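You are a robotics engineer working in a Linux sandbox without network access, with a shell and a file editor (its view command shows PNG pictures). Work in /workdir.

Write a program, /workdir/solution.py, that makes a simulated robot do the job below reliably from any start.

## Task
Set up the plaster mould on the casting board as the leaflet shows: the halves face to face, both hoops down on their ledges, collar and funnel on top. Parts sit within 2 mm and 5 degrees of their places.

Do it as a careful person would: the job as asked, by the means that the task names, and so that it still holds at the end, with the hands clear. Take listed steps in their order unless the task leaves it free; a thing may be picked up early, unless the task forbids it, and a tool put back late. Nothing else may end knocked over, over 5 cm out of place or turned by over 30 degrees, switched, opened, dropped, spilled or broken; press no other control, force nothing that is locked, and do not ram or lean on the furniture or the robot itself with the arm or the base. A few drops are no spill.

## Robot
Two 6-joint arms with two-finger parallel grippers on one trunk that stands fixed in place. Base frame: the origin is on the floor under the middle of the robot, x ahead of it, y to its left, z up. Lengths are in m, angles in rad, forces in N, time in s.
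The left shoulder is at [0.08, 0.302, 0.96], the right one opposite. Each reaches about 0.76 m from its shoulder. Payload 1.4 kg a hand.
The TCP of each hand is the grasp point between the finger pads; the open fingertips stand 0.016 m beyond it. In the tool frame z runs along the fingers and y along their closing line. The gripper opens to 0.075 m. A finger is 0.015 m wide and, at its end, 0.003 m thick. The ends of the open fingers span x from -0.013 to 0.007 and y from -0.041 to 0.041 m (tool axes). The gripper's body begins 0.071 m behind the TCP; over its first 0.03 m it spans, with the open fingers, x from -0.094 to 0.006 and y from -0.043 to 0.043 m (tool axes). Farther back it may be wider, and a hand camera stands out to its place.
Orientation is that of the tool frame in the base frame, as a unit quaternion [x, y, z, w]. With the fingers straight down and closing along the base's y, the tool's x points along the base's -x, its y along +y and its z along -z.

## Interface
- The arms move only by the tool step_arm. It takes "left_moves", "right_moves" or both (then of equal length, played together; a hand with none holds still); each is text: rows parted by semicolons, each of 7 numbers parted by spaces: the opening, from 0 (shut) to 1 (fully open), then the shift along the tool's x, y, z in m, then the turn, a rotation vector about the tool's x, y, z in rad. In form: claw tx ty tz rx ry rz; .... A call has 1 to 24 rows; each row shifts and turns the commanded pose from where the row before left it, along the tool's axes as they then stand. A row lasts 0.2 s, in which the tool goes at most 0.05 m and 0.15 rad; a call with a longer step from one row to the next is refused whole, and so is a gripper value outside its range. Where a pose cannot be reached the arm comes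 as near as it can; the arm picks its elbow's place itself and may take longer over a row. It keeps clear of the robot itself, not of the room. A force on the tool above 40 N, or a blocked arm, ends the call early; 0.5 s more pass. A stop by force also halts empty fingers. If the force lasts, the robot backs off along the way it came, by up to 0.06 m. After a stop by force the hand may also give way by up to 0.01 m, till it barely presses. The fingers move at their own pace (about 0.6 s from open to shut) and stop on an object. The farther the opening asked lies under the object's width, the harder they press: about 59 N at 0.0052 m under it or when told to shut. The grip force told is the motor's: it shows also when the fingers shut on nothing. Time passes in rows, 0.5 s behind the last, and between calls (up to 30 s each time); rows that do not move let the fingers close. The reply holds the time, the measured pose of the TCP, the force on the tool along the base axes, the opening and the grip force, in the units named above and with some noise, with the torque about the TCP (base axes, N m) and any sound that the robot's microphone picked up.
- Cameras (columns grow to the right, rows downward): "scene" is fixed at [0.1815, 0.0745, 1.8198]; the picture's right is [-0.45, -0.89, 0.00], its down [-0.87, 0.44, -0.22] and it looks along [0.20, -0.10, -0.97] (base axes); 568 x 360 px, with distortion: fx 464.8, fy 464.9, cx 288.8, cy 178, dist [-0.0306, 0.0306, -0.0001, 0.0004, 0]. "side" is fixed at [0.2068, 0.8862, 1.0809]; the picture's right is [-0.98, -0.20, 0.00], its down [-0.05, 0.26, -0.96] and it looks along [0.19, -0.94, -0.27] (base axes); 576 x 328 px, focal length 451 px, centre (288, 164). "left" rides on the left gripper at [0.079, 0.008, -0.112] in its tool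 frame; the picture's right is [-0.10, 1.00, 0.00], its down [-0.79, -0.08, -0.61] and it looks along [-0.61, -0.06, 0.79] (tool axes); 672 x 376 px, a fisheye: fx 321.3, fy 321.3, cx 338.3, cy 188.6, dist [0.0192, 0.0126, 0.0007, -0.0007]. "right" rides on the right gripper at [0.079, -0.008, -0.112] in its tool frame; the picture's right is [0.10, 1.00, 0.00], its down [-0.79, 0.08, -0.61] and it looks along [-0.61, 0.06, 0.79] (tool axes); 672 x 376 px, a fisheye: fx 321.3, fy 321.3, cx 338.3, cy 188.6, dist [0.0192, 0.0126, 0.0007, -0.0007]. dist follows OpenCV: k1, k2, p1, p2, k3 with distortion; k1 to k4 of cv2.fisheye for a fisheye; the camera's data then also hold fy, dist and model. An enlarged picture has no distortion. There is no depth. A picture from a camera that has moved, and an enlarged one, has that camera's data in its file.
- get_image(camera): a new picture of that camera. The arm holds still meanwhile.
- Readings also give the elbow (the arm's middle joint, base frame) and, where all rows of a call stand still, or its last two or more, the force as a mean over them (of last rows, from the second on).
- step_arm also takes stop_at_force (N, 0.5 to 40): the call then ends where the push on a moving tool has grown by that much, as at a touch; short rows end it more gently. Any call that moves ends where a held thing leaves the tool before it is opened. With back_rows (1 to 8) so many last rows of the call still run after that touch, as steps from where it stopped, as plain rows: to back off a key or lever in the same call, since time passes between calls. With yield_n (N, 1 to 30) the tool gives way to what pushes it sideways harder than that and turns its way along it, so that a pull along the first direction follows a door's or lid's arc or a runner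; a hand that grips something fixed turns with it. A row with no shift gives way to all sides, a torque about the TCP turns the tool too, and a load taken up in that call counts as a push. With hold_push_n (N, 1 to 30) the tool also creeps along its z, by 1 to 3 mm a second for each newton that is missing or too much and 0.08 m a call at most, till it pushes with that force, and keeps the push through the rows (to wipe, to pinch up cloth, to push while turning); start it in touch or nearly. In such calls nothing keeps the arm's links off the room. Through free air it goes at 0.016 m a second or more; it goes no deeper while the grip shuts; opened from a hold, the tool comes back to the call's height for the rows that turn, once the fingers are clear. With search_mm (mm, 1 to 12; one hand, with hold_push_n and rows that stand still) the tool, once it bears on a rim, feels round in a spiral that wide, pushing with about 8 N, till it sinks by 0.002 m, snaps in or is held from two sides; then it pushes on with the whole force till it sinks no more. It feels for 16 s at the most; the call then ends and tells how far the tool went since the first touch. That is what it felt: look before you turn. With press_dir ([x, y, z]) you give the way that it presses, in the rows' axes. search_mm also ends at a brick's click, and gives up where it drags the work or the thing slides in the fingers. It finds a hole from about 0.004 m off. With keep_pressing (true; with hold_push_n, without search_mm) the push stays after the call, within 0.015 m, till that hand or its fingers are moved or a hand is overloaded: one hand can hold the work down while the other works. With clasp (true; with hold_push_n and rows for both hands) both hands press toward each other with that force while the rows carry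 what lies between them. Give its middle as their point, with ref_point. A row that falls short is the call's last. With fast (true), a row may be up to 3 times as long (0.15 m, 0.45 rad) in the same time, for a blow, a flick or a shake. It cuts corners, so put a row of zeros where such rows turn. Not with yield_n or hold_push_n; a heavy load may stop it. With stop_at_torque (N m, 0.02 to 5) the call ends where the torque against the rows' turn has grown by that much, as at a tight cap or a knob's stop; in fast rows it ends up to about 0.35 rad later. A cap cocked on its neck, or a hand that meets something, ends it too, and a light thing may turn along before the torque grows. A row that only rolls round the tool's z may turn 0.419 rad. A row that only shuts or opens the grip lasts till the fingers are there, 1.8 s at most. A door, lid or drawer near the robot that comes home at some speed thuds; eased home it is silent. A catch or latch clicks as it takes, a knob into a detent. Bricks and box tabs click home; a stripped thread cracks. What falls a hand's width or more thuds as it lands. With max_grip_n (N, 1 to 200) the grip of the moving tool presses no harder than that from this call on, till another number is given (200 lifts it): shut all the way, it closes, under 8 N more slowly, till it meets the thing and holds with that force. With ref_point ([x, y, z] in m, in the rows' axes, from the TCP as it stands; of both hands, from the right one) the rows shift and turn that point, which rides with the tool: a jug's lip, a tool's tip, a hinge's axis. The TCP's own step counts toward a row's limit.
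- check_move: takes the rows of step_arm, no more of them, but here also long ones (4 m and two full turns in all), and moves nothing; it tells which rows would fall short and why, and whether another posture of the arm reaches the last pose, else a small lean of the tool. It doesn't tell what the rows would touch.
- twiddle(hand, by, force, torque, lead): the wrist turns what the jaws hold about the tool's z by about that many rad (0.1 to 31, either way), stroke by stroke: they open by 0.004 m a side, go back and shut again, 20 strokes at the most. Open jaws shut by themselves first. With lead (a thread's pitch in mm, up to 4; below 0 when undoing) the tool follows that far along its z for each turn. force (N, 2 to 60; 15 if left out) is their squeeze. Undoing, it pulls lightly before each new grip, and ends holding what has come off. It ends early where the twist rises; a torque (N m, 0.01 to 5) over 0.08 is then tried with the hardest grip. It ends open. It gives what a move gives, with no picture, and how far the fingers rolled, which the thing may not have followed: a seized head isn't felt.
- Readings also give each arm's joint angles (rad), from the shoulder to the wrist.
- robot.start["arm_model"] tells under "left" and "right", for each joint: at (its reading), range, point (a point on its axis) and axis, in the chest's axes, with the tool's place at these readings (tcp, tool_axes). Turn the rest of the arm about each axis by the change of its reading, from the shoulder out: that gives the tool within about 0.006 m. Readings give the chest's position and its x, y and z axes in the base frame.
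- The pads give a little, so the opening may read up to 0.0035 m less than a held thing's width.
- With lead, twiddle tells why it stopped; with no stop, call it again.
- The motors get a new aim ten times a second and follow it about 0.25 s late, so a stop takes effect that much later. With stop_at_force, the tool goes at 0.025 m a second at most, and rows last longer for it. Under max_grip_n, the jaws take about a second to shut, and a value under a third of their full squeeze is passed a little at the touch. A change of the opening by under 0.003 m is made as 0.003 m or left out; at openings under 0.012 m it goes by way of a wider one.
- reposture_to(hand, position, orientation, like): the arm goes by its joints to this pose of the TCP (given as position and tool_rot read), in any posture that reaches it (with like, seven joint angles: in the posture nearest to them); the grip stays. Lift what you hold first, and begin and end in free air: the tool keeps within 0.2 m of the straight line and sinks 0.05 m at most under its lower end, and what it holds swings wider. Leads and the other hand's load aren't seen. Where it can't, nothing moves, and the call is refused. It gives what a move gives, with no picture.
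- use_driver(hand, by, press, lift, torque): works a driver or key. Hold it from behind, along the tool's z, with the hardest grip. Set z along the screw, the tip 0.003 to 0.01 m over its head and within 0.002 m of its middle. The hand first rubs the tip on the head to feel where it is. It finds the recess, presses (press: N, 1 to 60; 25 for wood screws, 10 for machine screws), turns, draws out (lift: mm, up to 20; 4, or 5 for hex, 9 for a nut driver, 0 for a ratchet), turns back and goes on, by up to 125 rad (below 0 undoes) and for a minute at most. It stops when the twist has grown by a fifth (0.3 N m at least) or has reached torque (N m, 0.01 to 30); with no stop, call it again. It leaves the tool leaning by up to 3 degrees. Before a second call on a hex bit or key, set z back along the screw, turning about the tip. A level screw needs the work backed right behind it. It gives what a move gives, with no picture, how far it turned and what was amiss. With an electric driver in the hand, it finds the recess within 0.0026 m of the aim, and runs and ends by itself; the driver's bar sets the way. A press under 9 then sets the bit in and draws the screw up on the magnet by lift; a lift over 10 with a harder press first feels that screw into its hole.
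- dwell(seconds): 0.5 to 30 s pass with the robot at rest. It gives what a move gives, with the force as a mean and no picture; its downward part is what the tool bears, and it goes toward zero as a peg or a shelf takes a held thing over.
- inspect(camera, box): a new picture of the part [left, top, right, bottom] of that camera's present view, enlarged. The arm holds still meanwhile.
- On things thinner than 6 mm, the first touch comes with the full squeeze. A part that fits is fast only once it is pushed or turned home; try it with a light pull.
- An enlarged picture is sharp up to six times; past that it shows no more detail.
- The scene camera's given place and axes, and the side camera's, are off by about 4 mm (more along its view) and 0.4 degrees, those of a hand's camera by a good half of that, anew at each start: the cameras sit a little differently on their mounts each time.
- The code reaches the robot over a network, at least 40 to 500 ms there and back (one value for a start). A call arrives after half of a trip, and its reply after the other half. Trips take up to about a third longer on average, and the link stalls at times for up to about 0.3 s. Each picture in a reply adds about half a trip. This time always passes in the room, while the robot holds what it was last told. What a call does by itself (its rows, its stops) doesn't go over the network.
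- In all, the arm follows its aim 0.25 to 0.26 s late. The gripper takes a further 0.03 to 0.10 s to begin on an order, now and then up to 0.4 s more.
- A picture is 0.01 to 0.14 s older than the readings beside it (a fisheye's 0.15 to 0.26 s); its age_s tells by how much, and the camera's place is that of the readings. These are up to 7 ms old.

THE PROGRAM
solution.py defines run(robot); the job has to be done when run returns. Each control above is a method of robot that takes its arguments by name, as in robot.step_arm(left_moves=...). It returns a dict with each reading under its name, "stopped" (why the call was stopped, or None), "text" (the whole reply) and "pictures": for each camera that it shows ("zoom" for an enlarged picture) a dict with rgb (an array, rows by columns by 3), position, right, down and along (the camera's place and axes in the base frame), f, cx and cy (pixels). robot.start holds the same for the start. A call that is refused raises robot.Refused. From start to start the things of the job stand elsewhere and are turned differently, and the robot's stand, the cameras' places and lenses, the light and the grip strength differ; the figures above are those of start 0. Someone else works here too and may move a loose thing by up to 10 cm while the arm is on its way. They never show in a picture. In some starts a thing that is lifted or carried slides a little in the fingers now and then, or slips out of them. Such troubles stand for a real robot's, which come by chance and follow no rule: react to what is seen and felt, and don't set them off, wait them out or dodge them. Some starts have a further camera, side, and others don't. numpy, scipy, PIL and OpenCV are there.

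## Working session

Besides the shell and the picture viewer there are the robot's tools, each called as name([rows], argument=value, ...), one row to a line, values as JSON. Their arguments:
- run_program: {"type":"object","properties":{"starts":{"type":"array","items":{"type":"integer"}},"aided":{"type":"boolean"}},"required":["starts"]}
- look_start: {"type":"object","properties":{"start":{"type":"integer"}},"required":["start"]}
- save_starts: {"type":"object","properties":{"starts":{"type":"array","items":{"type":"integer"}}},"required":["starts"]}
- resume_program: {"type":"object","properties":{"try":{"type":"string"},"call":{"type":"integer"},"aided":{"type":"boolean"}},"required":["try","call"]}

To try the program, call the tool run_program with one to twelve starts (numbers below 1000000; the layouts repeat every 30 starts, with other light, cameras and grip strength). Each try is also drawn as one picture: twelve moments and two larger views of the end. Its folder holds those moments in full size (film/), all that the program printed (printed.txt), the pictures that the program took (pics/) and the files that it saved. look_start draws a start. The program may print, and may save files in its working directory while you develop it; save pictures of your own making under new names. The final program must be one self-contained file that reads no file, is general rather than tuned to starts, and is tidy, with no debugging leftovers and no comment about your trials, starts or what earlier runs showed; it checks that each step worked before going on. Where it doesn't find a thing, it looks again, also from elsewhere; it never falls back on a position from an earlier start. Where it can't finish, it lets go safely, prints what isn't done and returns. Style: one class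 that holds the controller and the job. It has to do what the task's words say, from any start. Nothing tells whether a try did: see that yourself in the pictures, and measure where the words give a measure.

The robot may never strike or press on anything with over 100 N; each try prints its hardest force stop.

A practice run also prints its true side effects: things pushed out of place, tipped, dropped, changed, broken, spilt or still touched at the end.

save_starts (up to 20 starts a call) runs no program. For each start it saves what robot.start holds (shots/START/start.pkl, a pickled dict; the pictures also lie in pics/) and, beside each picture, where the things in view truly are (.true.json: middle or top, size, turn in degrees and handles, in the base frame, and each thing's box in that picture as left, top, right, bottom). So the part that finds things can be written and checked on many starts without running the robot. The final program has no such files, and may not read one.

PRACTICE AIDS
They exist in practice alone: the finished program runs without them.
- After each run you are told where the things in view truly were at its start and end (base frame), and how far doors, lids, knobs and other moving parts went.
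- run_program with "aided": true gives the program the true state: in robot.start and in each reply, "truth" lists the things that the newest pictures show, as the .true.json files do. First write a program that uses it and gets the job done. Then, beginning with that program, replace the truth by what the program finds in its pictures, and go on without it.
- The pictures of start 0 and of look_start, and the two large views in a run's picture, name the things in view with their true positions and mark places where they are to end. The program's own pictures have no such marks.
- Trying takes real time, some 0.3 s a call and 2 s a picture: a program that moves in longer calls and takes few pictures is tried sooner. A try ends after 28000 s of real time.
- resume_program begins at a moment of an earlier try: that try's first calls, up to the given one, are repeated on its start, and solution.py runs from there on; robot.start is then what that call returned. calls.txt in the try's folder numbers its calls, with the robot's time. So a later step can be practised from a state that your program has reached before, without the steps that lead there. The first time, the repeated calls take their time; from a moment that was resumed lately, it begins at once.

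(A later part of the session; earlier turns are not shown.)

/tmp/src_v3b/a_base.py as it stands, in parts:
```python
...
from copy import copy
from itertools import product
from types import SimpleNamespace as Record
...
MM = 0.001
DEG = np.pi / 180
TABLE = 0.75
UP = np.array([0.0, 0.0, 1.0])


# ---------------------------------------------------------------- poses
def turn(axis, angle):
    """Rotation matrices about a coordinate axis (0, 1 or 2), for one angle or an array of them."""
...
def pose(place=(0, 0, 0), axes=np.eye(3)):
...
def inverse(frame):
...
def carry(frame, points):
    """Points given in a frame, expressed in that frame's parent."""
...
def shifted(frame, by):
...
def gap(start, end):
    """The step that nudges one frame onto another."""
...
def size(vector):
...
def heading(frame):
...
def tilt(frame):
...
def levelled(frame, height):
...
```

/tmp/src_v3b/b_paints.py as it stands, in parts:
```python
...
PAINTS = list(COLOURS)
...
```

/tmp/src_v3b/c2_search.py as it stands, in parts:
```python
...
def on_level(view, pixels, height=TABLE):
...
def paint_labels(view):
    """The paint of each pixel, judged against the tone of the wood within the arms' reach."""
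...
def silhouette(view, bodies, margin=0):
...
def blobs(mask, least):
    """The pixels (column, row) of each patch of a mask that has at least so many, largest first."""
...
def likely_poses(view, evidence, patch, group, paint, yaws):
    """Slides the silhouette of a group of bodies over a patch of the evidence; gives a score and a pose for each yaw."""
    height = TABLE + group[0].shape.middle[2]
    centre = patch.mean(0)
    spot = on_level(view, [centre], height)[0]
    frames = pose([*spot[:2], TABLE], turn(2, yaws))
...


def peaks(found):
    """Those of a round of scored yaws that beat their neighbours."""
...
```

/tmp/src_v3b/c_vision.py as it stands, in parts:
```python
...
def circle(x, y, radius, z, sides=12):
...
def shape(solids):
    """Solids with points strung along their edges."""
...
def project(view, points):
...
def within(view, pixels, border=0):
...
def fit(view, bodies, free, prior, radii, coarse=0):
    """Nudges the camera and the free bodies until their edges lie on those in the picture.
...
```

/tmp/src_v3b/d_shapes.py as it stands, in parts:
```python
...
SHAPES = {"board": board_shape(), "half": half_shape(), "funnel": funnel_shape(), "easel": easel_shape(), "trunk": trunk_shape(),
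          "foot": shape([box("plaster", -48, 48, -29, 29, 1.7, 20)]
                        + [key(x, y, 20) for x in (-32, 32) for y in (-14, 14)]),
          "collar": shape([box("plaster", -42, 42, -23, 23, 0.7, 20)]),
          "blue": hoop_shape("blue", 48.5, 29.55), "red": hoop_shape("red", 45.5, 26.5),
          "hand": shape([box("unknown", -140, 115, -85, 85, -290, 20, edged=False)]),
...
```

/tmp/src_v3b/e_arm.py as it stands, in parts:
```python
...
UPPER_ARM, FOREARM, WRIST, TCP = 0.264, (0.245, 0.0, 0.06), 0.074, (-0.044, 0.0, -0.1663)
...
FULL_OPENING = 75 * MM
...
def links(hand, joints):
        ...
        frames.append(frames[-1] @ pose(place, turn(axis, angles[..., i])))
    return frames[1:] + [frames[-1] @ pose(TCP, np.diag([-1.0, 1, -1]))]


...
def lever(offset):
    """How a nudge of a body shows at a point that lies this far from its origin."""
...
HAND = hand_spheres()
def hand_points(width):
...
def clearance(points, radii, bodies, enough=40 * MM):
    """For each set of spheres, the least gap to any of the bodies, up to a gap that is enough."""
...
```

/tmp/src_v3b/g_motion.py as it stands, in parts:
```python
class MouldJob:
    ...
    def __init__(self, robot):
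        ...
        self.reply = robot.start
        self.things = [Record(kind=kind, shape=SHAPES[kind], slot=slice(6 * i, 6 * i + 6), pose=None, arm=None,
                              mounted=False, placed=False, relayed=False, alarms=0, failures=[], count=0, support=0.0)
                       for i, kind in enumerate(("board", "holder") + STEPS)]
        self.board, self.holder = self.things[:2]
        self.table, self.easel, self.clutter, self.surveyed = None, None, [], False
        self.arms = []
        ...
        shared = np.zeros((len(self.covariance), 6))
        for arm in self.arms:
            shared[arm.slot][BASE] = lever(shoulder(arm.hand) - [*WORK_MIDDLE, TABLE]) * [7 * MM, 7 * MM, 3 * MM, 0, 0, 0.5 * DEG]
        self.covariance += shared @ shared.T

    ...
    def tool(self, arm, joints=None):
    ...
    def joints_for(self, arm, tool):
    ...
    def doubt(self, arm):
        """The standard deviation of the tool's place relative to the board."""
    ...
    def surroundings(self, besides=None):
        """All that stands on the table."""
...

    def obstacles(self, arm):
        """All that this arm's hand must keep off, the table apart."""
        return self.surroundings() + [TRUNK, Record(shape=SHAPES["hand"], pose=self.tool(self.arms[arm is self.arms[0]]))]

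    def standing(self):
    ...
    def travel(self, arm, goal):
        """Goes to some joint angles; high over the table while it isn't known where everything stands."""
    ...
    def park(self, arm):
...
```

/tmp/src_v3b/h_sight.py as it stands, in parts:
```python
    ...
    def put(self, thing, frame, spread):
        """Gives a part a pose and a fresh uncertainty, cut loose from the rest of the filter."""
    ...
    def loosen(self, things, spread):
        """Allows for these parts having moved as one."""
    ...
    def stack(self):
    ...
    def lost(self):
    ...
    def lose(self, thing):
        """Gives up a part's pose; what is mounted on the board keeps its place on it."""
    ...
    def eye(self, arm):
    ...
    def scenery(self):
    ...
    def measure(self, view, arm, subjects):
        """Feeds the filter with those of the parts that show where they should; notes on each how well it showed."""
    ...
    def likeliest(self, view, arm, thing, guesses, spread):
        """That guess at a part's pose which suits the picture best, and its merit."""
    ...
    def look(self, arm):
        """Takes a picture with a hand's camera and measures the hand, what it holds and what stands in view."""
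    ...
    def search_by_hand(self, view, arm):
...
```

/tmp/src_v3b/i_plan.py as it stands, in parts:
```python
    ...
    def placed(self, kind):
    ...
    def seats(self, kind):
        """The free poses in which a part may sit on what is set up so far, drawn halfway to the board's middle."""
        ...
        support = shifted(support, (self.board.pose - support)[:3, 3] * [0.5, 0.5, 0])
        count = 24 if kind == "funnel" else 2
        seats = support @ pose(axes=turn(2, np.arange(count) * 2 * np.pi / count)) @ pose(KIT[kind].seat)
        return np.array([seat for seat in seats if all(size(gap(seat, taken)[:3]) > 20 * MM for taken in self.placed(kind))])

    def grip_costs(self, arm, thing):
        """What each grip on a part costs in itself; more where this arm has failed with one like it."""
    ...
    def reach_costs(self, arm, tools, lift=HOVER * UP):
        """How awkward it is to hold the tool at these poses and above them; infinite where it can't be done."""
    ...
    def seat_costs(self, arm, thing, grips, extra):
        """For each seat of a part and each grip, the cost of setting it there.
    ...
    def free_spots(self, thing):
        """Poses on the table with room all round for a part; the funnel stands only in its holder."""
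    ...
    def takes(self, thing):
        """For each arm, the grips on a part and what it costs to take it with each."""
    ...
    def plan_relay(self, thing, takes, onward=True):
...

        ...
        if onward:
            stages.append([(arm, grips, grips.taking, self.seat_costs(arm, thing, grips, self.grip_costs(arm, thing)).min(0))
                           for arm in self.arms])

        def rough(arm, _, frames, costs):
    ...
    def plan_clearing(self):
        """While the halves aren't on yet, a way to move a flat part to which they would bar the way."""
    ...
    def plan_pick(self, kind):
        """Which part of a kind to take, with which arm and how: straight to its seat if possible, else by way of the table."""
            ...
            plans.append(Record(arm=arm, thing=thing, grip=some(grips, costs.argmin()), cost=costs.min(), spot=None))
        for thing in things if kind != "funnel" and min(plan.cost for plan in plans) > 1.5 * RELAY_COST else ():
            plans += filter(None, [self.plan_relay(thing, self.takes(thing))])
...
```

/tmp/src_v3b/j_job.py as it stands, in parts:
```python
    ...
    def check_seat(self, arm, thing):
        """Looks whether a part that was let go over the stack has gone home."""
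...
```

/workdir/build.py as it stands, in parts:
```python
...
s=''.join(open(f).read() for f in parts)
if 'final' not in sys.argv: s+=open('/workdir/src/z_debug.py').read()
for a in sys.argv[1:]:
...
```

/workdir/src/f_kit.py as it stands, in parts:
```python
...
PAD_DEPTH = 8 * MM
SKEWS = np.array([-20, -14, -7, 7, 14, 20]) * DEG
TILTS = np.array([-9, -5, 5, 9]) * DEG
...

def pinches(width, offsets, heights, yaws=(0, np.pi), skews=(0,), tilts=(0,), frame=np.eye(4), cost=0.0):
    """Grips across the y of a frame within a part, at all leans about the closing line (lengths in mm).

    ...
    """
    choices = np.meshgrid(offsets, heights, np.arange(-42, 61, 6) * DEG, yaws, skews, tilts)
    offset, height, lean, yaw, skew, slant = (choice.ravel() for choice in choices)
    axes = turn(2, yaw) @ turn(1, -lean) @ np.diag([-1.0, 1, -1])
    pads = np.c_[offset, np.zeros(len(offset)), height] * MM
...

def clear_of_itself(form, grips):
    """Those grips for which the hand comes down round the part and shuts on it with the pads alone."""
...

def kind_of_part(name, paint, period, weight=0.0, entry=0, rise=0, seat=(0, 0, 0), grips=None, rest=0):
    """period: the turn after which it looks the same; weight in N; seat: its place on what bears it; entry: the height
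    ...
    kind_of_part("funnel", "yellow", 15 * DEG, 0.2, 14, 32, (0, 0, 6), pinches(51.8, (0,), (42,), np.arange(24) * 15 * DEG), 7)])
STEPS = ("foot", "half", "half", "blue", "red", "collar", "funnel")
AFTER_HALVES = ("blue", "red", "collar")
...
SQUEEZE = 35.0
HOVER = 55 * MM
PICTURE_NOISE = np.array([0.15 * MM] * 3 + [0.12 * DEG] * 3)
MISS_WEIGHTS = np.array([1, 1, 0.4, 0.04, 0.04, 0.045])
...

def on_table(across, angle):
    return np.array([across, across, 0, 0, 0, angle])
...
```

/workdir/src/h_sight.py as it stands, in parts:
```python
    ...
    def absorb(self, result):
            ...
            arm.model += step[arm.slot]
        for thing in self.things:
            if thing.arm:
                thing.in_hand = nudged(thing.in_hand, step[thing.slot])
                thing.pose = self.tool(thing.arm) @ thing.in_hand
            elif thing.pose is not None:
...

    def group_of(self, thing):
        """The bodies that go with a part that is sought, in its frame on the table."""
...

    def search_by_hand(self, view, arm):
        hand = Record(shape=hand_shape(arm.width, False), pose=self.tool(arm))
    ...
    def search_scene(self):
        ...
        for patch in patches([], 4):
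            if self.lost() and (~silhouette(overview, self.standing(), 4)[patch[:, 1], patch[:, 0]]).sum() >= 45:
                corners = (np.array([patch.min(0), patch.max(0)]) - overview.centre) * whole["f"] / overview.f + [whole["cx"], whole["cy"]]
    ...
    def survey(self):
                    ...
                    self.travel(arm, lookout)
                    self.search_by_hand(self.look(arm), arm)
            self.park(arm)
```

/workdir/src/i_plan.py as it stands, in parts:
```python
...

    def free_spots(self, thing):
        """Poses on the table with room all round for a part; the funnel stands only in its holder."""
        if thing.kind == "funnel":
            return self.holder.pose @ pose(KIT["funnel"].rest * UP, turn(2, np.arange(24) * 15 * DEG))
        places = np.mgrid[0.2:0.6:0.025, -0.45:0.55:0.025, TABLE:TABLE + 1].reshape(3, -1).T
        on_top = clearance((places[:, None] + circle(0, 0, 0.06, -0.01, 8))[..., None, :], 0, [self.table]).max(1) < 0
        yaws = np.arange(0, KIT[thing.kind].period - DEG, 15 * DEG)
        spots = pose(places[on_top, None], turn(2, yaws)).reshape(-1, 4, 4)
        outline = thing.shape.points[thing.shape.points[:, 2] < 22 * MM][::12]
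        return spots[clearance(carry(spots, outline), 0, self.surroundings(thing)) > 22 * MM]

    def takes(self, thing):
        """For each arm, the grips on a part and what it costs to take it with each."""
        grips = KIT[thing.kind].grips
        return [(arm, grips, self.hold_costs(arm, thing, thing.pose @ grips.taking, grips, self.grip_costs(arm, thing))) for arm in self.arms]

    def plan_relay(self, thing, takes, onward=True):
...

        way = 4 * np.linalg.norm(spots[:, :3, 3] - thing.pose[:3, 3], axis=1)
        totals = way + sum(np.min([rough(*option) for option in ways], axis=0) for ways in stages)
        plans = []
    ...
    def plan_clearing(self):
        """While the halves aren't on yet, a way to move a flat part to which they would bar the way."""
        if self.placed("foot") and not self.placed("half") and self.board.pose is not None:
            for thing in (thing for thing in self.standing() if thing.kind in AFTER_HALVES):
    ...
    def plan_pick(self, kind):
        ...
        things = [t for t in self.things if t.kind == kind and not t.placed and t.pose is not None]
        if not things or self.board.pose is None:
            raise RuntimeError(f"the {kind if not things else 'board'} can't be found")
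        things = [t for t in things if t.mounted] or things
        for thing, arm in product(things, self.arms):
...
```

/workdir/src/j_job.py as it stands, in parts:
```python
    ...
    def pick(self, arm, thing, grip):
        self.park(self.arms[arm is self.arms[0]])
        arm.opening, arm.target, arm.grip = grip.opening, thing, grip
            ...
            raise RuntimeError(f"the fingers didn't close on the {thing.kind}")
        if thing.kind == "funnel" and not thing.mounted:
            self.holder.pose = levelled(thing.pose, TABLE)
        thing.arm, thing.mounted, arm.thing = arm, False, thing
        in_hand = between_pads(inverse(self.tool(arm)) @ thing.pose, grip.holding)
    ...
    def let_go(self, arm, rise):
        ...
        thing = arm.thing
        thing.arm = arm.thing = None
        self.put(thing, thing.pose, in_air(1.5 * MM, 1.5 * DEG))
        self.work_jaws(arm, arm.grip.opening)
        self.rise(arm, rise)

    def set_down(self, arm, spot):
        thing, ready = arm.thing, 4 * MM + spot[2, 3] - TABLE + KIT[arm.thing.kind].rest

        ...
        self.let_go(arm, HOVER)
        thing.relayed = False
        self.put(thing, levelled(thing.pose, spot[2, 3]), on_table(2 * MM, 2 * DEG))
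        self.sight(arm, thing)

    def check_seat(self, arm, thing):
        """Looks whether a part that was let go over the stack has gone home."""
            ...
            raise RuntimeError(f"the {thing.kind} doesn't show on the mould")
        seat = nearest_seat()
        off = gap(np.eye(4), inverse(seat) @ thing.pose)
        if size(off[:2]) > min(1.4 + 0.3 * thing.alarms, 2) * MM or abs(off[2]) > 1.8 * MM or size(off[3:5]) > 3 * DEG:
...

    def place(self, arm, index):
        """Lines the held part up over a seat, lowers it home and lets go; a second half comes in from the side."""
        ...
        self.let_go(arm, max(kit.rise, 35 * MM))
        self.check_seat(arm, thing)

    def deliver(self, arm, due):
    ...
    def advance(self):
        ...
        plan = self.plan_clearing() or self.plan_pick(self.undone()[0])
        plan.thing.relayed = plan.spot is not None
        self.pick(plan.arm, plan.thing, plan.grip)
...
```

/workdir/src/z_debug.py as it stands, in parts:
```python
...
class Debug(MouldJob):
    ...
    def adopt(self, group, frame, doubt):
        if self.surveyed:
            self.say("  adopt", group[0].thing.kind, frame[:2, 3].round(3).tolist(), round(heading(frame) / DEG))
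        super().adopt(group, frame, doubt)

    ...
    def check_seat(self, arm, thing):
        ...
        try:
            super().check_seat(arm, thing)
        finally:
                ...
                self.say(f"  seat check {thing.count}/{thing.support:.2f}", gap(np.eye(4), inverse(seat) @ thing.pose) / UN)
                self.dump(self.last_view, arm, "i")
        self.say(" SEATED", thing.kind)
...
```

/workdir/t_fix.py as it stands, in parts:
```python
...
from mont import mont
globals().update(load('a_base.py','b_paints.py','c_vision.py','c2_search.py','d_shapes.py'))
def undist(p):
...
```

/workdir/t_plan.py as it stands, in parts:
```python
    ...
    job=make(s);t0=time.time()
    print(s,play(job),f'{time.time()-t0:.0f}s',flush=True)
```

```bash
cd /workdir && cut -c1-200 runs/024_start34/log.txt | grep -v "lower\|settle" | head -40; ls runs/024_start30/pics | tail -2; python3 mont.py /tmp/m.png 3 0.6 $(for s in 30 33 35; do ls runs/024_start$s/pics/*zoom.png | tail -1; done)
```

```text
[  10.0] SURVEY 7 easel (array([0.68, 0.03]), -93) clutter []
[  10.0]     board 0.548 0.006 13; holder 0.398 -0.012 1; foot 0.361 0.183 42; half 0.588 -0.165 -37; half 0.455 -0.138 171; blue 0.526 0.162 89; red 0.588 0.359 11; collar 0.349 0.077 6; funnel 0.398
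[  32.9]   look#8 1.6s tool [-1.55 -6.59  1.87 -2.27  2.7   1.93] doubt 6.0 half:199/0.94
[  36.7]   look#9 1.5s tool [ 1.51 -0.2  -0.44  0.22  0.37  0.08] doubt 6.0 half:249/0.94
[  40.2]   look#10 1.4s tool [ 0.7  -0.4   0.56 -0.   -0.04  0.16] doubt 5.9 half:220/0.90
[  47.4]   look#11 1.3s tool [-0.03 -0.07  0.31 -0.02 -0.04 -0.01] doubt 5.9 half:229/0.93
[  54.3]   look#12 1.8s tool [ 0.19  0.08  0.22  0.04 -0.07  0.  ] doubt 6.0 half*:196/0.94 slid [-0.09  0.32 -0.03 -0.37  0.03 -0.23]
[  54.3]  picked width 45.8 force 29.8 in-hand off [-1.69  0.32 -0.07 -0.37 -0.17 -0.23]
[  59.7]    >> heard: crash, thud
[  73.5]   look#13 3.4s tool [ 3.44 -0.41 -0.63 -0.2  -0.31  1.01] doubt 1.9 board:178/0.90 half:110/0.06 half:408/0.96
[  91.2]   look#14 2.6s tool [-6.87  5.44  6.09  1.1   0.96  0.53] doubt 1.4 board:190/0.94 foot:104/0.89 half:32/0.89 blue:564/0.99 collar:131/0.97
[  96.6]   look#15 3.1s tool [-0.02 -0.07 -0.1  -0.06 -0.01 -0.02] doubt 1.3 board:177/0.94 foot:66/0.77 blue:429/0.00 collar:91/0.97
[ 115.6]   look#16 1.6s tool [-1.51 -1.96 -1.17 -0.43  0.1  -0.18] doubt 1.0 board:212/0.97 foot:131/0.96 half:87/0.87 collar:117/0.97 funnel:112/0.62
[ 119.2]   look#17 1.2s tool [ 0.89 -0.83 -0.04 -0.05 -0.05 -0.14] doubt 1.0 board:183/0.96 foot:97/0.94 half:68/0.90 collar:208/0.92 funnel:112/0.55
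[ 126.6]   look#18 1.1s tool [ 0.   -0.73 -0.26 -0.05  0.08 -0.01] doubt 1.0 board:136/0.93 foot:73/0.94 half:44/0.91 collar:150/0.98 funnel:135/0.78
[ 133.8]   look#19 1.4s tool [ 0.26 -0.01 -0.08  0.02 -0.03 -0.  ] doubt 1.0 board:161/0.96 foot:145/0.95 half:84/0.92 collar:234/0.99 funnel*:112/0.88 slid [-1.56  0.04  1.31  0.05  0.08  0.  ]
[ 133.8]  picked width 51.1 force 30.5 in-hand off [-2.16  0.04  0.37  0.05 -0.    0.  ]
103_zoom.json
103_zoom.png
```

View /workdir/runs/024_start34/film.png

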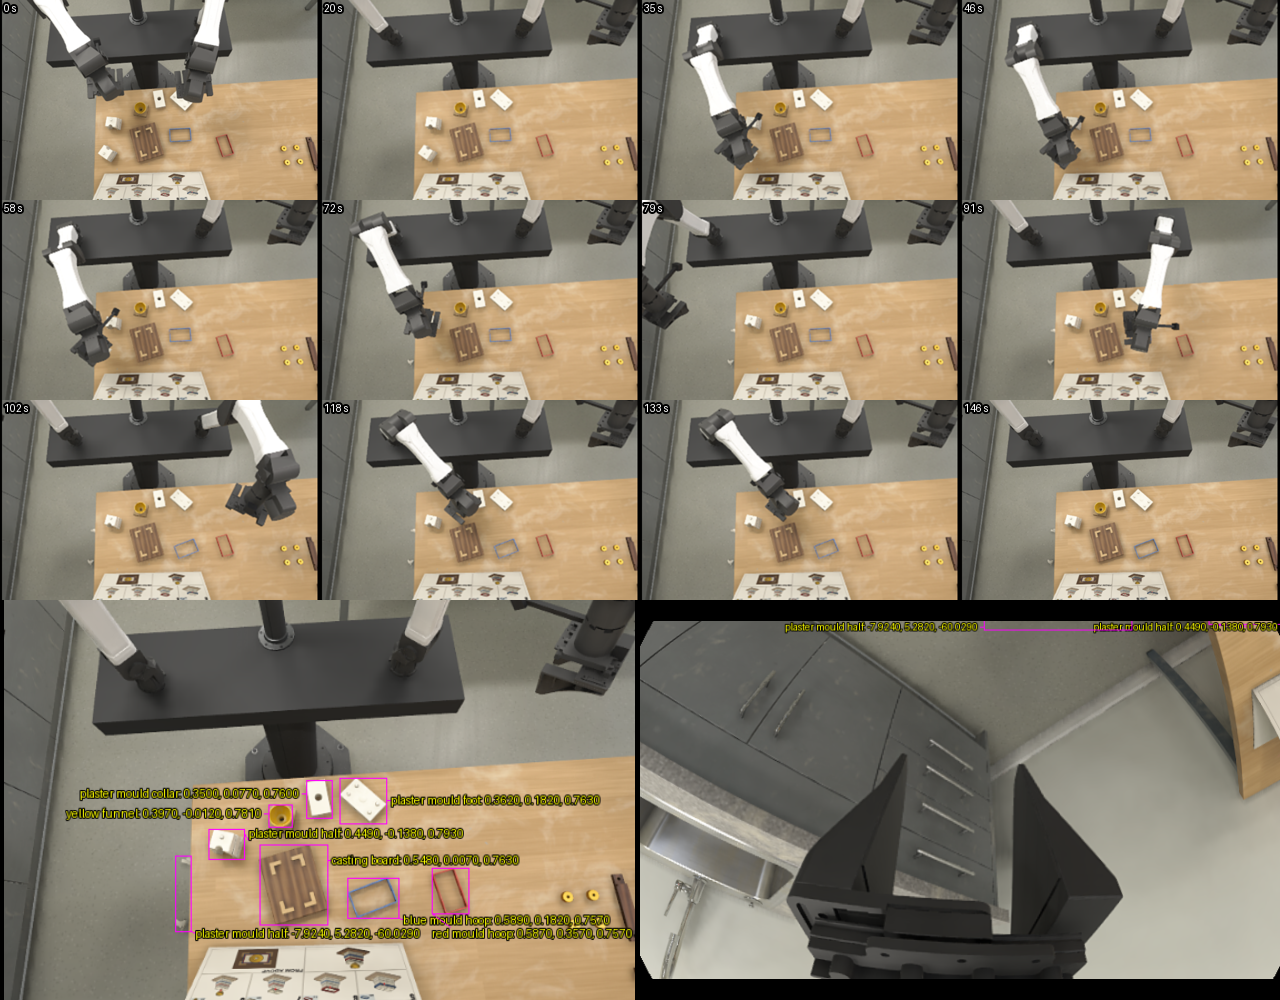

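View /tmp/m.png

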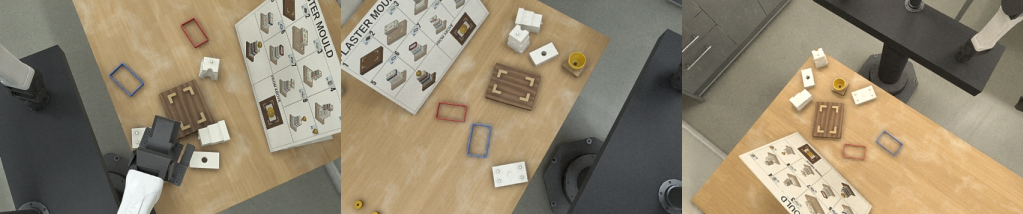

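```bash
cd /workdir && python3 - <<'EOF'
from ed import *
sub('a_base.py',("from itertools import product","from itertools import chain, product"),
    ("UP = np.array([0.0, 0.0, 1.0])\n","UP = np.array([0.0, 0.0, 1.0])\nDOWNWARD = np.diag([-1.0, 1, -1])\n"))
sub('e_arm.py',("pose(TCP, np.diag([-1.0, 1, -1]))","pose(TCP, DOWNWARD)"))
sub('c2_search.py',("    height = TABLE + group[0].shape.middle[2]\n    centre = patch.mean(0)\n",
    "    height, centre = TABLE + carry(group[0].pose, group[0].shape.middle[None])[0, 2], patch.mean(0)\n"))
sub('f_kit.py',
 ("SKEWS = np","LEANS = np.arange(-42, 61, 6) * DEG\nLEVEL_LEANS = np.array([-102, -90, -78, 66, 72, 78, 90, 102]) * DEG\nSKEWS = np"),
 ("def pinches(width, offsets, heights, yaws=(0, np.pi), skews=(0,), tilts=(0,), frame=np.eye(4), cost=0.0):",
  "def pinches(width, offsets, heights, yaws=(0, np.pi), leans=LEANS, skews=(0,), tilts=(0,), frame=np.eye(4), cost=0.0):"),
 ("a part, at all leans about the closing line (lengths in mm).","a part, leaning about the closing line (lengths in mm)."),
 ("np.meshgrid(offsets, heights, np.arange(-42, 61, 6) * DEG, yaws, skews, tilts)","np.meshgrid(offsets, heights, leans, yaws, skews, tilts)"),
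 ("turn(1, -lean) @ np.diag([-1.0, 1, -1])","turn(1, -lean) @ DOWNWARD"),
 ("def clear_of_itself(",'''def half_grips():
    """Grips near the top of a half, and for one that lies on its side also grips round its middle."""
    return joined(pinches(45.8, (-13, -8, -3, 2, 7), (63, 66, 69)),
                  pinches(41.9, (-16, 16), (63, 66, 69), frame=crosswise(-3.05), cost=5),
                  pinches(51.8, (-8, -2, 4), (38,), leans=LEVEL_LEANS, cost=3),
                  pinches(45.8, (-8, -2, 4), (63,), leans=LEVEL_LEANS, cost=3),
                  pinches(41.9, (-14, 14), (63,), leans=LEVEL_LEANS, frame=crosswise(-3.05), cost=5))


def clear_of_itself('''))
between('f_kit.py','def kind_of_part','STEPS = (','''def toppled(form, axis, angle):
    """The pose over the table of a part that has tipped over by so many degrees."""
    axes = turn(axis, angle * DEG)
    return pose(-np.r_[(axes @ form.middle)[:2], (form.corners @ axes[2]).min()], axes)


def kind_of_part(name, paint, period, weight=0.0, entry=0, rise=0, seat=(0, 0, 0), grips=None, rest=0, falls=()):
    """period: the turn after which it looks the same; weight in N; seat: its place on what bears it; entry: the height
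    over its seat at which it engages; rise: the height from which it is lowered; rest: its height over the table (mm);
    falls: the axes and angles by which it may tip over."""
    return name, Record(paint=paint, period=period, weight=weight, entry=entry * MM, rise=rise * MM, seat=np.array(seat) * MM,
                        grips=grips and clear_of_itself(SHAPES[name], grips), rest=rest * MM,
                        rests=[pose(rest * MM * UP)] + [toppled(SHAPES[name], *fall) for fall in falls])


KIT = dict([
    kind_of_part("board", "board", np.pi),
    kind_of_part("foot", "plaster", np.pi, 1.8, 6, 32, (0, 0, 20.7), block_grips(58, ALONG)),
    kind_of_part("half", "plaster", 2 * np.pi, 2.4, 6, 40, (24, 0, 20), half_grips(), 0, ((1, -90), (1, 95), (0, -95), (0, 95))),
    kind_of_part("blue", "blue", np.pi, 0.2, 34, 78, (0, 0, 17.8), hoop_grips(97, 59)),
    kind_of_part("red", "red", np.pi, 0.2, 28, 46, (0, 0, 52), hoop_grips(91, 53)),
    kind_of_part("collar", "plaster", np.pi, 1.2, 6, 30, (0, 0, 80), block_grips(46, ALONG[1:-1])),
    kind_of_part("funnel", "yellow", 15 * DEG, 0.2, 14, 32, (0, 0, 6), pinches(51.8, (0,), (42,), np.arange(24) * 15 * DEG), 7, ((1, 62),))])
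''')
sub('f_kit.py',("HOVER = 55 * MM\n","HOVER, VIEWING = 55 * MM, 125 * MM\nASKEW = pose(axes=np.r_[[np.eye(3)], turn(0, [-0.15, 0.15]), turn(1, [-0.15, 0.15])])\n"),
 ("def on_table(across, angle):",'''def yaws_of(kind, rest, step):
    """The turns about the vertical in which a part that rests in this way looks different."""
    return np.arange(0, (2 * np.pi if tilt(rest) else KIT[kind].period) - DEG, step)


def on_table(across, angle):'''))
sub('g_motion.py',("pose=None, arm=None,\n                              mounted=False","pose=None, rest=np.eye(4), arm=None,\n                              mounted=False"),
    ("self.table, self.easel, self.clutter, self.surveyed = None, None, [], False","self.table, self.easel, self.clutter, self.surveyed, self.fallen = None, None, [], False, set()"))
between('h_sight.py','    def group_of','    def search_by_hand','''    def located(self):
        return [thing for thing in self.things if thing.pose is not None and thing is not self.holder]

    def groups_of(self, thing):
        """For each way in which a part that is sought may rest, the bodies that go with it, in its frame on the table."""
        riders = [Record(shape=rider.shape, pose=rider.on_board, thing=rider) for rider in self.stack()[1:] if thing is self.board]
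        rests = KIT[thing.kind].rests[:None if thing.kind in self.fallen else 1]
        return [[Record(shape=thing.shape, pose=rest, thing=thing)] + riders for rest in rests]

    def leeway(self, thing):
        """How far off the level a part may lie: one that has fallen may have landed partly on something else."""
        return np.array([0, 0, 3 * MM, 4 * DEG, 4 * DEG, 0]) * (thing.kind in self.fallen)

    def fit_group(self, view, group, frame, others):
        """Fits bodies that keep their places within one frame, which lies roughly as given on the table."""
        bodies = [Record(shape=body.shape, pose=frame @ body.pose) for body in group]
        spread = on_table(6 * MM, 8 * DEG) + self.leeway(group[0].thing)
        motion = np.concatenate([np.zeros((6, 6))] + [lever(b.pose[:3, 3] - frame[:3, 3]) * spread for b in bodies])
        noise = np.r_[0, 0, 0.006 * (view.pose[2, 3] - TABLE), np.zeros(3), np.tile(PICTURE_NOISE, len(group))]
        results = [fit(view, bodies + others, list(range(len(bodies))), motion @ motion.T + np.diag(noise ** 2), (12, 7, 4, 3), coarse)
                   for coarse in (0, 28)]
        result = max(results, key=lambda r: r.supports[0])
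        fitted = Record(**{**vars(view), "pose": result.eye})
        middle = carry(result.poses[0], group[0].shape.middle[None])[0]
        found = shifted(result.poses[0], on_level(view, [project(fitted, middle)[0]], middle[2])[0] - middle) @ inverse(group[0].pose)
        return Record(frame=found if tilt(found) > 5 * DEG else levelled(found, TABLE), group=group,
                      support=result.supports[0], count=result.counts[0], quality=result.supports[0] + 0.4 * result.creases[0],
                      whole=within(view, project(fitted, carry(result.poses[0], group[0].shape.corners))[0]).all())

    def adopt(self, group, frame, doubt):
        for body in group:
            self.put(body.thing, frame @ body.pose, on_table(0.4 * MM, 0.3 * DEG))
        thing = group[0].thing
        thing.rest = group[0].pose
        self.loosen([body.thing for body in group], on_table(doubt, 1.5 * DEG) + self.leeway(thing))
        self.note_holder(thing)

    def note_holder(self, thing):
        """The holder looks like the table; it shows where it is by the funnel that stands in it."""
        if thing.kind == "funnel" and not thing.mounted and tilt(thing.pose) < 20 * DEG:
            self.holder.pose = levelled(thing.pose, TABLE)

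    def search(self, view, in_the_way=(), doubt=3 * MM):
        """Looks all over a picture for the parts that are lost."""
        labels, in_the_way = paint_labels(view), list(in_the_way)
        for paints, needed in SEARCH_ORDER:
            while sought := {thing.kind: thing for thing in self.lost() if KIT[thing.kind].paint == paints[0]}:
                known = self.scenery()[1:] + self.located() + in_the_way
                hidden = silhouette(view, known, 2) | ~silhouette(view, [self.table])
                mask = np.isin(labels, [PAINTS.index(paint) for paint in paints]) & ~hidden
                evidence, guesses = np.where(hidden, 0.4, mask).astype(np.float32), []
                groups = [group for thing in sought.values() for group in self.groups_of(thing)]
                for patch in blobs(cv2.morphologyEx(mask.astype(np.uint8), cv2.MORPH_CLOSE, np.ones((5, 5))), 400)[:3]:
                    for group in groups:
                        yaws = yaws_of(group[0].thing.kind, group[0].pose, 7.5 * DEG)
                        found = likely_poses(view, evidence, patch, group, group[0].shape.solids[0].paint, yaws)
                        guesses += [(score, frame, group) for score, frame in peaks(found)]
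                guesses = sorted((guess for guess in guesses if guess[0] > 0.4), key=lambda guess: -guess[0])
                fits = [self.fit_group(view, group, frame, known + [self.table]) for _, frame, group in guesses[:max(10, 3 * len(groups))]]
                best = max((f for f in fits if f.support > needed and f.count > 30), key=lambda f: f.quality, default=None)
                if not best or len(in_the_way) > 6:
                    break
                if best.whole or len(self.lost()) == 1:
                    self.adopt(best.group, best.frame, doubt)
                else:
                    in_the_way += [Record(shape=body.shape, pose=best.frame @ body.pose) for body in best.group]

''')
sub('h_sight.py',("""        for thing in self.things:
            if not thing.arm and not thing.mounted:
                self.lose(thing)
""","""        for thing in self.located():
            if not thing.arm and not thing.mounted:
                self.lose(thing)
"""),("(~silhouette(overview, self.standing(), 4)","(~silhouette(overview, self.located(), 4)"),
 ("""                    self.search_by_hand(self.look(arm), arm)
            self.park(arm)
""",'''                    self.search_by_hand(self.look(arm), arm)
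            self.park(arm)
        self.fallen |= {thing.kind for thing in self.lost() if thing is not self.board}

    def look_round(self, place):
        """Takes each free hand in turn, the nearer first, to where its camera has a place in full view."""
        lean, yaw = np.mgrid[0:41:10, 0:360:20].reshape(2, -1) * DEG
        axes = turn(2, yaw) @ turn(1, -lean) @ DOWNWARD
        tools = pose(place - VIEWING * axes[:, :, 2], axes)
        room = clearance(carry(tools, hand_points(FULL_OPENING)), HAND.radii, self.surroundings() + [TRUNK, TABLE_LEVEL])
        for arm in sorted(self.arms, key=lambda arm: size(self.tool(arm)[:3, 3] - place)):
            costs = np.where(room > 20 * MM + 2 * self.doubt(arm), self.reach_costs(arm, tools, 0 * UP), np.inf)
            if not arm.thing and np.isfinite(costs.min()):
                self.park(self.other(arm))
                self.travel(arm, self.joints_for(arm, tools[costs.argmin()]))
                yield arm

    def shows_on_mould(self, arm, thing, seat, released):
        """Seeks a part at its seat or where it was let go, then caught askew above its seat."""
        self.put(thing, seat, in_air(MM, DEG))
        view = self.look(arm)
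        caught = np.concatenate([shifted(seat, share * KIT[thing.kind].entry * UP) @ ASKEW for share in (0.5, 1.2)])
        for guesses, spread, needed in (([seat, released], in_air(1.2 * MM, 1.2 * DEG), SEEN), (caught, in_air(4 * MM, 5 * DEG), 0.7)):
            self.put(thing, self.likeliest(view, arm, thing, guesses, spread)[0], spread)
            self.measure(view, arm, [thing])
            if thing.count < 40 or thing.support >= needed and thing.pose[2, 3] > seat[2, 3] - 4 * MM:
                return thing.count >= 40
        return False
'''))
sub('g_motion.py',("    def obstacles(self, arm):",'''    def other(self, arm):
        return self.arms[arm is self.arms[0]]

    def obstacles(self, arm):'''),("pose=self.tool(self.arms[arm is self.arms[0]]))]","pose=self.tool(self.other(arm)))]"))
between('i_plan.py','    def free_spots','    def takes','''    def free_spots(self, thing):
        """Poses on the table with room all round for a part, upright or as it last lay; the funnel stands only in its holder."""
        places = np.mgrid[0.2:0.6:0.025, -0.45:0.55:0.025, TABLE:TABLE + 1].reshape(3, -1).T
        places = places[clearance((places[:, None] + circle(0, 0, 0.06, -0.01, 8))[..., None, :], 0, [self.table]).max(1) < 0]
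        found = []
        for rest in KIT[thing.kind].rests[:1] + [thing.rest] * bool(tilt(thing.rest)):
            if thing.kind == "funnel" and not tilt(rest):
                found += [self.holder.pose @ pose(axes=turn(2, np.arange(24) * 15 * DEG)) @ rest] if self.holder.pose is not None else []
                continue
            spots = pose(places[:, None], turn(2, yaws_of(thing.kind, rest, (30 if tilt(rest) else 15) * DEG))).reshape(-1, 4, 4) @ rest
            outline = thing.shape.points[carry(rest, thing.shape.points)[:, 2] < 22 * MM][::12]
            found.append(spots[clearance(carry(spots, outline), 0, self.surroundings(thing)) > 22 * MM])
        return np.concatenate(found)

''')
sub('i_plan.py',("        way = 4 * np.linalg.norm(spots[:, :3, 3] - thing.pose[:3, 3], axis=1)\n","        way = 4 * np.linalg.norm(spots[:, :3, 3] - thing.pose[:3, 3], axis=1) + 3 * (1 - spots[:, 2, 2])\n"),
 ("""        if not things or self.board.pose is None:
            raise RuntimeError(f"the {kind if not things else 'board'} can't be found")
""",""))
sub('j_job.py',("self.park(self.arms[arm is self.arms[0]])","self.park(self.other(arm))"),
 ("""        if thing.kind == "funnel" and not thing.mounted:
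            self.holder.pose = levelled(thing.pose, TABLE)
""","        self.note_holder(thing)\n"),
 ("thing, ready = arm.thing, 4 * MM + spot[2, 3] - TABLE + KIT[arm.thing.kind].rest","thing, ready = arm.thing, 4 * MM + 2 * KIT[arm.thing.kind].rest"),
 ("""        thing.relayed = False
        self.put(thing, levelled(thing.pose, spot[2, 3]), on_table(2 * MM, 2 * DEG))
""","""        thing.relayed, thing.rest = False, thing.rest if tilt(spot) > DEG else np.eye(4)
        self.put(thing, shifted(spot, (thing.pose - spot)[:3, 3] * [1, 1, 0]), on_table(2 * MM, 3 * DEG) + self.leeway(thing) / 3)
"""),
 ("        self.check_seat(arm, thing)\n","        self.check_seat(thing, [arm])\n"),
 ("""                thing.arm = arm.thing = None
                self.lose(thing)
""","""                thing.arm = arm.thing = None
                self.fallen.add(thing.kind)
                self.lose(thing)
"""))
between('j_job.py','    def check_seat','        seat = nearest_seat()\n','''    def check_seat(self, thing, arms=()):
        """Looks whether a part on the stack has gone home: from where these arms are, then from elsewhere till it shows."""
        def nearest_seat():
            return min(self.seats(thing.kind), key=lambda seat: size(gap(seat, thing.pose) * MISS_WEIGHTS))

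        seat, released = nearest_seat(), thing.pose
        self.loosen(self.stack(), on_table(0.7 * MM, 0.5 * DEG))
        viewers = chain(arms, self.look_round(carry(seat, thing.shape.middle[None])[0]))
        if not any(self.shows_on_mould(arm, thing, seat, released) for arm in viewers):
            self.lose(thing)
            raise RuntimeError(f"the {thing.kind} doesn't show on the mould")
''')
sub('j_job.py',("    def place(self, arm, index):",'''    def seek_on_mould(self, thing):
        """A part that isn't on the table may lie on the stack."""
        for seat in self.seats(thing.kind)[:1 + (thing.kind == "half")]:
            thing.pose, thing.mounted = seat, True
            if self.attempt(self.check_seat, thing) or thing.pose is not None:
                return
        raise RuntimeError(f"the {thing.kind} can't be found")

    def place(self, arm, index):'''))
between('j_job.py','        for arm in self.arms:\n            if arm.thing:\n                return self.deliver','        plan.thing.relayed = plan.spot','''        due = self.undone()[0]
        for arm in self.arms:
            if arm.thing:
                return self.deliver(arm, due)
        if self.board.pose is None:
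            raise RuntimeError("the board can't be found")
        wanted = [thing for thing in self.things if thing.kind == due and not thing.placed]
        if all(thing.pose is None for thing in wanted):
            return self.seek_on_mould(wanted[0])
        plan = self.plan_clearing() or self.plan_pick(due)
''')
sub('i_plan.py',(' and not self.placed("half") and self.board.pose is not None:',' and not self.placed("half"):'))
sub('z_debug.py',("def check_seat(self, arm, thing):","def check_seat(self, thing, arms=()):"),("super().check_seat(arm, thing)","super().check_seat(thing, arms)"),('self.dump(self.last_view, arm, "i")','self.dump(self.last_view, None, "i")'),
 ('round(heading(frame) / DEG))\n        super().adopt','round(heading(frame) / DEG), "tilt", round(tilt(frame) / DEG), "rest", group[0].pose[2, :3].round(1))\n        super().adopt'))
EOF
python3 build.py final
cat > t_lying.py <<'EOF'
import sys,t_plan
from t_plan import *
rng=np.random.default_rng(int(sys.argv[1]))
for trial in range(int(sys.argv[2])):
    s=int(rng.integers(30));kind=sys.argv[3];job=make(s)
    n=STEPS.index(kind)+(kind=='half')*int(rng.integers(2))
    for k in STEPS[:n]:
        th=next(x for x in job.things if x.kind==k and not x.placed);th.pose=job.seats(k)[int(rng.integers(len(job.seats(k))))];th.placed=th.mounted=True
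    th=next(x for x in job.things if x.kind==kind and not x.placed)
    for x in job.things:
        if x.kind==kind and x is not th and not x.placed: x.kind='other'
    r=int(rng.integers(1,len(KIT[kind].rests)));th.rest=KIT[kind].rests[r];p0=th.pose[:3,3].copy()
    for _ in range(200):
        yaw=rng.uniform(0,2*np.pi);T=pose(axes=turn(2,yaw))@th.rest;d=T[:3,2]*[1,1,0]
        T=shifted(T,[*p0[:2],TABLE]+d/size(d)*rng.uniform(.05,.09))
        pts=carry(T,th.shape.points[::4])
        if clearance(pts[None],0,job.surroundings(th))[0]>2*MM and clearance((carry(T,th.shape.middle[None])*[1,1,0]+[0,0,.74])[None],0,[job.table])[0]<0: break
    th.pose=T;out=f'{s} n{n} rest{r} at {T[:2,3].round(2)} top {np.arctan2(d[1],d[0])/DEG:.0f}: ';t0=time.time()
    for k in range(4):
        try: p=job.plan_pick(kind)
        except RuntimeError as e:
            out+='FAIL '+str([round(float(c.min()),1) for _,_,c in job.takes(th)]);break
        out+=f"{p.arm.hand[0]}{p.cost:.0f}/{np.arctan2(-p.grip.holding[2,0],-p.grip.holding[2,2])/DEG:.0f}"+('' if p.spot is None else '>lying ' if tilt(p.spot)>.1 else '>up ')
        if p.spot is None: break
        th.pose=p.spot
        if tilt(p.spot)<.1: th.rest=np.eye(4)
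    print(out,f'{time.time()-t0:.0f}s',flush=True)
EOF
(OMP_NUM_THREADS=1 python3 t_lying.py 1 24 half > /tmp/l1.txt 2>&1 &); OMP_NUM_THREADS=1 python3 t_lying.py 2 14 funnel; sleep 45; cat /tmp/l1.txt
```

```text
1792 lines
25 n6 rest1 at [ 0.32 -0.26] top -144: FAIL [inf, inf] 0s
2 n6 rest1 at [ 0.33 -0.06] top -123: l3/48 0s
7 n6 rest1 at [ 0.39 -0.16] top -132: r3/-30 0s
12 n6 rest1 at [ 0.34 -0.01] top 125: l3/-24 0s
20 n6 rest1 at [0.32 0.05] top 73: r4/60 0s
27 n6 rest1 at [ 0.23 -0.14] top 122: FAIL [inf, inf] 0s
1 n6 rest1 at [ 0.39 -0.06] top 164: l3/-24 0s
21 n6 rest1 at [ 0.31 -0.12] top -147: FAIL [inf, inf] 0s
23 n6 rest1 at [ 0.36 -0.15] top 7: r3/48 0s
5 n6 rest1 at [ 0.41 -0.1 ] top -137: l4/54 0s
13 n6 rest1 at [0.41 0.07] top 82: l2/42 0s
18 n6 rest1 at [ 0.47 -0.03] top -26: FAIL [inf, 1.3] 0s
2 n6 rest1 at [ 0.42 -0.05] top -33: r3/54 0s
24 n6 rest1 at [ 0.33 -0.15] top 67: r3/60 0s
14 n2 rest1 at [ 0.56 -0.24] top 162: r18/-42>up r1/18 1s
4 n2 rest4 at [ 0.6  -0.14] top 57: FAIL [inf, inf] 0s
2 n1 rest4 at [0.53 0.02] top -166: l24/-42>up l2/18 1s
3 n1 rest1 at [ 0.55 -0.24] top -86: FAIL [inf, inf] 1s
1 n1 rest2 at [ 0.34 -0.  ] top -99: r21/-42>up l3/36 1s
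27 n1 rest1 at [ 0.37 -0.23] top 169: r25/-78>lying r8/54 2s
8 n1 rest3 at [0.61 0.08] top 60: FAIL [inf, inf] 1s
21 n2 rest2 at [0.33 0.02] top -129: l26/-78>lying l9/54 3s
1 n1 rest4 at [0.35 0.02] top -21: FAIL [inf, 6.4] 2s
7 n1 rest3 at [ 0.65 -0.1 ] top -171: FAIL [inf, inf] 1s
25 n2 rest3 at [ 0.47 -0.2 ] top 31: FAIL [inf, inf] 1s
14 n1 rest3 at [ 0.52 -0.12] top 20: FAIL [inf, inf] 1s
26 n1 rest2 at [ 0.58 -0.09] top -38: FAIL [inf, inf] 1s
17 n2 rest2 at [ 0.42 -0.19] top -29: FAIL [inf, 3.2] 3s
20 n1 rest1 at [ 0.37 -0.15] top -157: r23/-78>lying r6/54 2s
19 n1 rest1 at [ 0.66 -0.29] top -66: FAIL [inf, inf] 1s
11 n2 rest2 at [ 0.45 -0.2 ] top 2: r28/102>lying l10/60 3s
16 n1 rest1 at [ 0.37 -0.24] top 81: r12/72 0s
4 n1 rest4 at [ 0.48 -0.12] top 33: FAIL [inf, inf] 1s
26 n1 rest4 at [ 0.58 -0.08] top -2: FAIL [inf, inf] 1s
9 n1 rest2 at [ 0.55 -0.11] top -85: r27/-78>lying r7/60 3s
23 n1 rest2 at [0.28 0.01] top 131: FAIL [inf, inf] 1s
17 n1 rest1 at [ 0.48 -0.11] top -107: r24/-78>lying r6/54 2s
5 n1 rest2 at [ 0.41 -0.2 ] top 48: r26/102>lying r8/60 3s
```

```bash
cd /workdir && cat > /tmp/dbg.py <<'EOF'
import sys; sys.path.insert(0,'/workdir')
from t_plan import *
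job=make(0)
for x in job.things[2:]:
    x.pose=None
job.board.pose=shifted(job.board.pose,[0,.3,0])
for kind in ('half','funnel'):
  th=next(x for x in job.things if x.kind==kind);g=KIT[kind].grips
  for r,rest in enumerate(KIT[kind].rests[1:],1):
    for p in ((.35,-.15),(.5,-.12),(.62,-.1)):
        out=[]
        for top in range(0,360,45):
            d=rest[:3,2];T=pose([*p,TABLE],turn(2,top*DEG-np.arctan2(d[1],d[0])))@rest;th.pose=T
            a,_,c=min(job.takes(th),key=lambda o:o[2].min())
            rc=min(np.isfinite(job.reach_costs(a,T@g.taking)).sum() for a in job.arms[1:])
            out.append(f'{c.min():.0f}({rc})')
        print(kind,r,p,' '.join(out))
  th.pose=None
EOF
OMP_NUM_THREADS=1 python3 /tmp/dbg.py
```

```text
half 1 (0.35, -0.15) 3(18) 3(18) 2(45) 2(139) 3(43) 3(33) 2(168) 2(59)
half 1 (0.5, -0.12) 3(6) 3(6) 2(21) 2(193) 2(57) 2(59) 2(195) 3(21)
half 1 (0.62, -0.1) inf(0) inf(0) inf(10) 4(148) 2(125) 2(137) inf(52) inf(4)
half 2 (0.35, -0.15) 3(18) 3(17) 3(37) 3(131) 3(32) 3(22) 3(150) 3(50)
half 2 (0.5, -0.12) 4(3) 4(3) 3(11) 3(170) 3(51) 3(52) 3(170) 3(11)
half 2 (0.62, -0.1) inf(0) inf(0) inf(4) 3(111) 3(90) 3(92) inf(24) inf(2)
half 3 (0.35, -0.15) 6(2) 6(2) 6(8) 6(45) 9(12) 10(10) 6(55) 6(14)
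half 3 (0.5, -0.12) inf(3) inf(3) 7(2) 6(62) 8(18) 8(20) 6(62) 7(1)
half 3 (0.62, -0.1) inf(3) inf(3) inf(27) 8(110) 8(83) 8(93) inf(67) inf(18)
half 4 (0.35, -0.15) 6(2) 6(2) 6(8) 6(46) 9(14) 14(9) 6(55) 6(15)
half 4 (0.5, -0.12) inf(3) inf(3) 7(1) 6(62) 8(19) 8(18) 6(62) 7(2)
half 4 (0.62, -0.1) inf(3) inf(3) inf(25) 9(88) 8(85) 8(89) inf(62) inf(18)
funnel 1 (0.35, -0.15) 0(33) 0(28) 0(75) 0(219) 0(148) 0(106) 0(223) 0(96)
funnel 1 (0.5, -0.12) inf(0) inf(0) 0(35) 0(197) 0(196) 0(197) 0(198) 0(35)
funnel 1 (0.62, -0.1) inf(0) inf(0) inf(9) inf(134) 1(212) 1(209) inf(87) inf(5)
```

```bash
cd /workdir && python3 - <<'EOF'
from ed import *
sub('f_kit.py',("LEVEL_LEANS = np.array([-102, -90, -78, 66, 72, 78, 90, 102]) * DEG","LEVEL_LEANS = np.r_[-114:-50:12, 66, 72:130:9] * DEG"),
 ("pinches(51.8, (0,), (42,), np.arange(24) * 15 * DEG), 7, ((1, 62),))])","funnel_grips(), 7, ((1, 62),))])"),
 ("def clear_of_itself(",'''def funnel_grips():
    return joined(pinches(51.8, (0,), (42,), ROUND), pinches(51.8, (0,), (42,), ROUND, LEVEL_LEANS, cost=3))


def clear_of_itself('''),
 ("SKEWS = np","ROUND = np.arange(24) * 15 * DEG\nSKEWS = np"))
sub('i_plan.py',("pose(axes=turn(2, np.arange(24) * 15 * DEG)) @ rest]","pose(axes=turn(2, ROUND)) @ rest]"),
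 ("""        count = 24 if kind == "funnel" else 2
        seats = support @ pose(axes=turn(2, np.arange(count) * 2 * np.pi / count)) @ pose(KIT[kind].seat)
""","""        seats = support @ pose(axes=turn(2, ROUND if kind == "funnel" else (0, np.pi))) @ pose(KIT[kind].seat)
"""),
 ("""            stages.append([(arm, grips, grips.taking, self.seat_costs(arm, thing, grips, self.grip_costs(arm, thing)).min(0))
                           for arm in self.arms])
""","""            righting = np.where((tilt(thing.rest) > 0) & (grips.holding[:, 2, 0] < 0) & (grips.holding[:, 2, 2] < -0.45), 2 * RELAY_COST, np.inf)
            stages.append([(arm, grips, grips.taking, self.grip_costs(arm, thing)
                            + np.minimum(self.seat_costs(arm, thing, grips, self.grip_costs(arm, thing)).min(0) - self.grip_costs(arm, thing), righting))
                           for arm in self.arms])
"""),
 ('for thing in things if kind != "funnel" and min(plan.cost for plan in plans) > 1.5 * RELAY_COST else ():','for thing in things if min(plan.cost for plan in plans) > 1.5 * RELAY_COST else ():'))
EOF
python3 build.py final; (OMP_NUM_THREADS=1 python3 t_lying.py 1 24 half > /tmp/l1.txt 2>&1 &); OMP_NUM_THREADS=1 python3 t_lying.py 2 14 funnel; sleep 60; cat /tmp/l1.txt
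```

```text
1798 lines
25 n6 rest1 at [ 0.32 -0.26] top -144: r36/-54>lying r33/-42>lying r33/-42>lying r33/-42>lying  8s
2 n6 rest1 at [ 0.33 -0.06] top -123: l3/48 0s
7 n6 rest1 at [ 0.39 -0.16] top -132: r3/-30 0s
12 n6 rest1 at [ 0.34 -0.01] top 125: l3/-24 0s
20 n6 rest1 at [0.32 0.05] top 73: r4/60 0s
27 n6 rest1 at [ 0.23 -0.14] top 122: r24/-66>lying r3/42 2s
1 n6 rest1 at [ 0.39 -0.06] top 164: l3/-24 0s
21 n6 rest1 at [ 0.31 -0.12] top -147: r11/-54 0s
23 n6 rest1 at [ 0.36 -0.15] top 7: r3/48 0s
5 n6 rest1 at [ 0.41 -0.1 ] top -137: l4/54 0s
13 n6 rest1 at [0.41 0.07] top 82: l2/42 0s
18 n6 rest1 at [ 0.47 -0.03] top -26: r8/66 0s
2 n6 rest1 at [ 0.42 -0.05] top -33: r3/54 0s
24 n6 rest1 at [ 0.33 -0.15] top 67: r3/60 0s
14 n2 rest1 at [ 0.56 -0.24] top 162: r18/-42>up r1/18 1s
4 n2 rest4 at [ 0.6  -0.14] top 57: FAIL [inf, inf] 1s
2 n1 rest4 at [0.53 0.02] top -166: l24/-42>up l2/12 1s
3 n1 rest1 at [ 0.55 -0.24] top -86: r16/81 5s
1 n1 rest2 at [ 0.34 -0.  ] top -99: r21/-42>up l3/36 1s
27 n1 rest1 at [ 0.37 -0.23] top 169: r25/-78>lying r8/54 4s
8 n1 rest3 at [0.61 0.08] top 60: FAIL [inf, inf] 1s
21 n2 rest2 at [0.33 0.02] top -129: l26/108>lying l9/54 4s
1 n1 rest4 at [0.35 0.02] top -21: FAIL [inf, 6.4] 2s
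7 n1 rest3 at [ 0.65 -0.1 ] top -171: FAIL [inf, inf] 1s
25 n2 rest3 at [ 0.47 -0.2 ] top 31: FAIL [inf, inf] 1s
14 n1 rest3 at [ 0.52 -0.12] top 20: FAIL [inf, inf] 1s
26 n1 rest2 at [ 0.58 -0.09] top -38: FAIL [inf, inf] 1s
17 n2 rest2 at [ 0.42 -0.19] top -29: FAIL [inf, 3.2] 5s
20 n1 rest1 at [ 0.37 -0.15] top -157: r23/-78>lying r6/54 2s
19 n1 rest1 at [ 0.66 -0.29] top -66: FAIL [inf, inf] 1s
11 n2 rest2 at [ 0.45 -0.2 ] top 2: FAIL [inf, 3.2] 4s
16 n1 rest1 at [ 0.37 -0.24] top 81: r12/72 0s
4 n1 rest4 at [ 0.48 -0.12] top 33: FAIL [inf, inf] 1s
26 n1 rest4 at [ 0.58 -0.08] top -2: FAIL [inf, inf] 1s
9 n1 rest2 at [ 0.55 -0.11] top -85: r31/-66>lying l7/60 4s
23 n1 rest2 at [0.28 0.01] top 131: r24/117>lying l7/60 1s
17 n1 rest1 at [ 0.48 -0.11] top -107: r24/-78>lying r6/54 2s
5 n1 rest2 at [ 0.41 -0.2 ] top 48: r26/99>lying r8/60 5s
```

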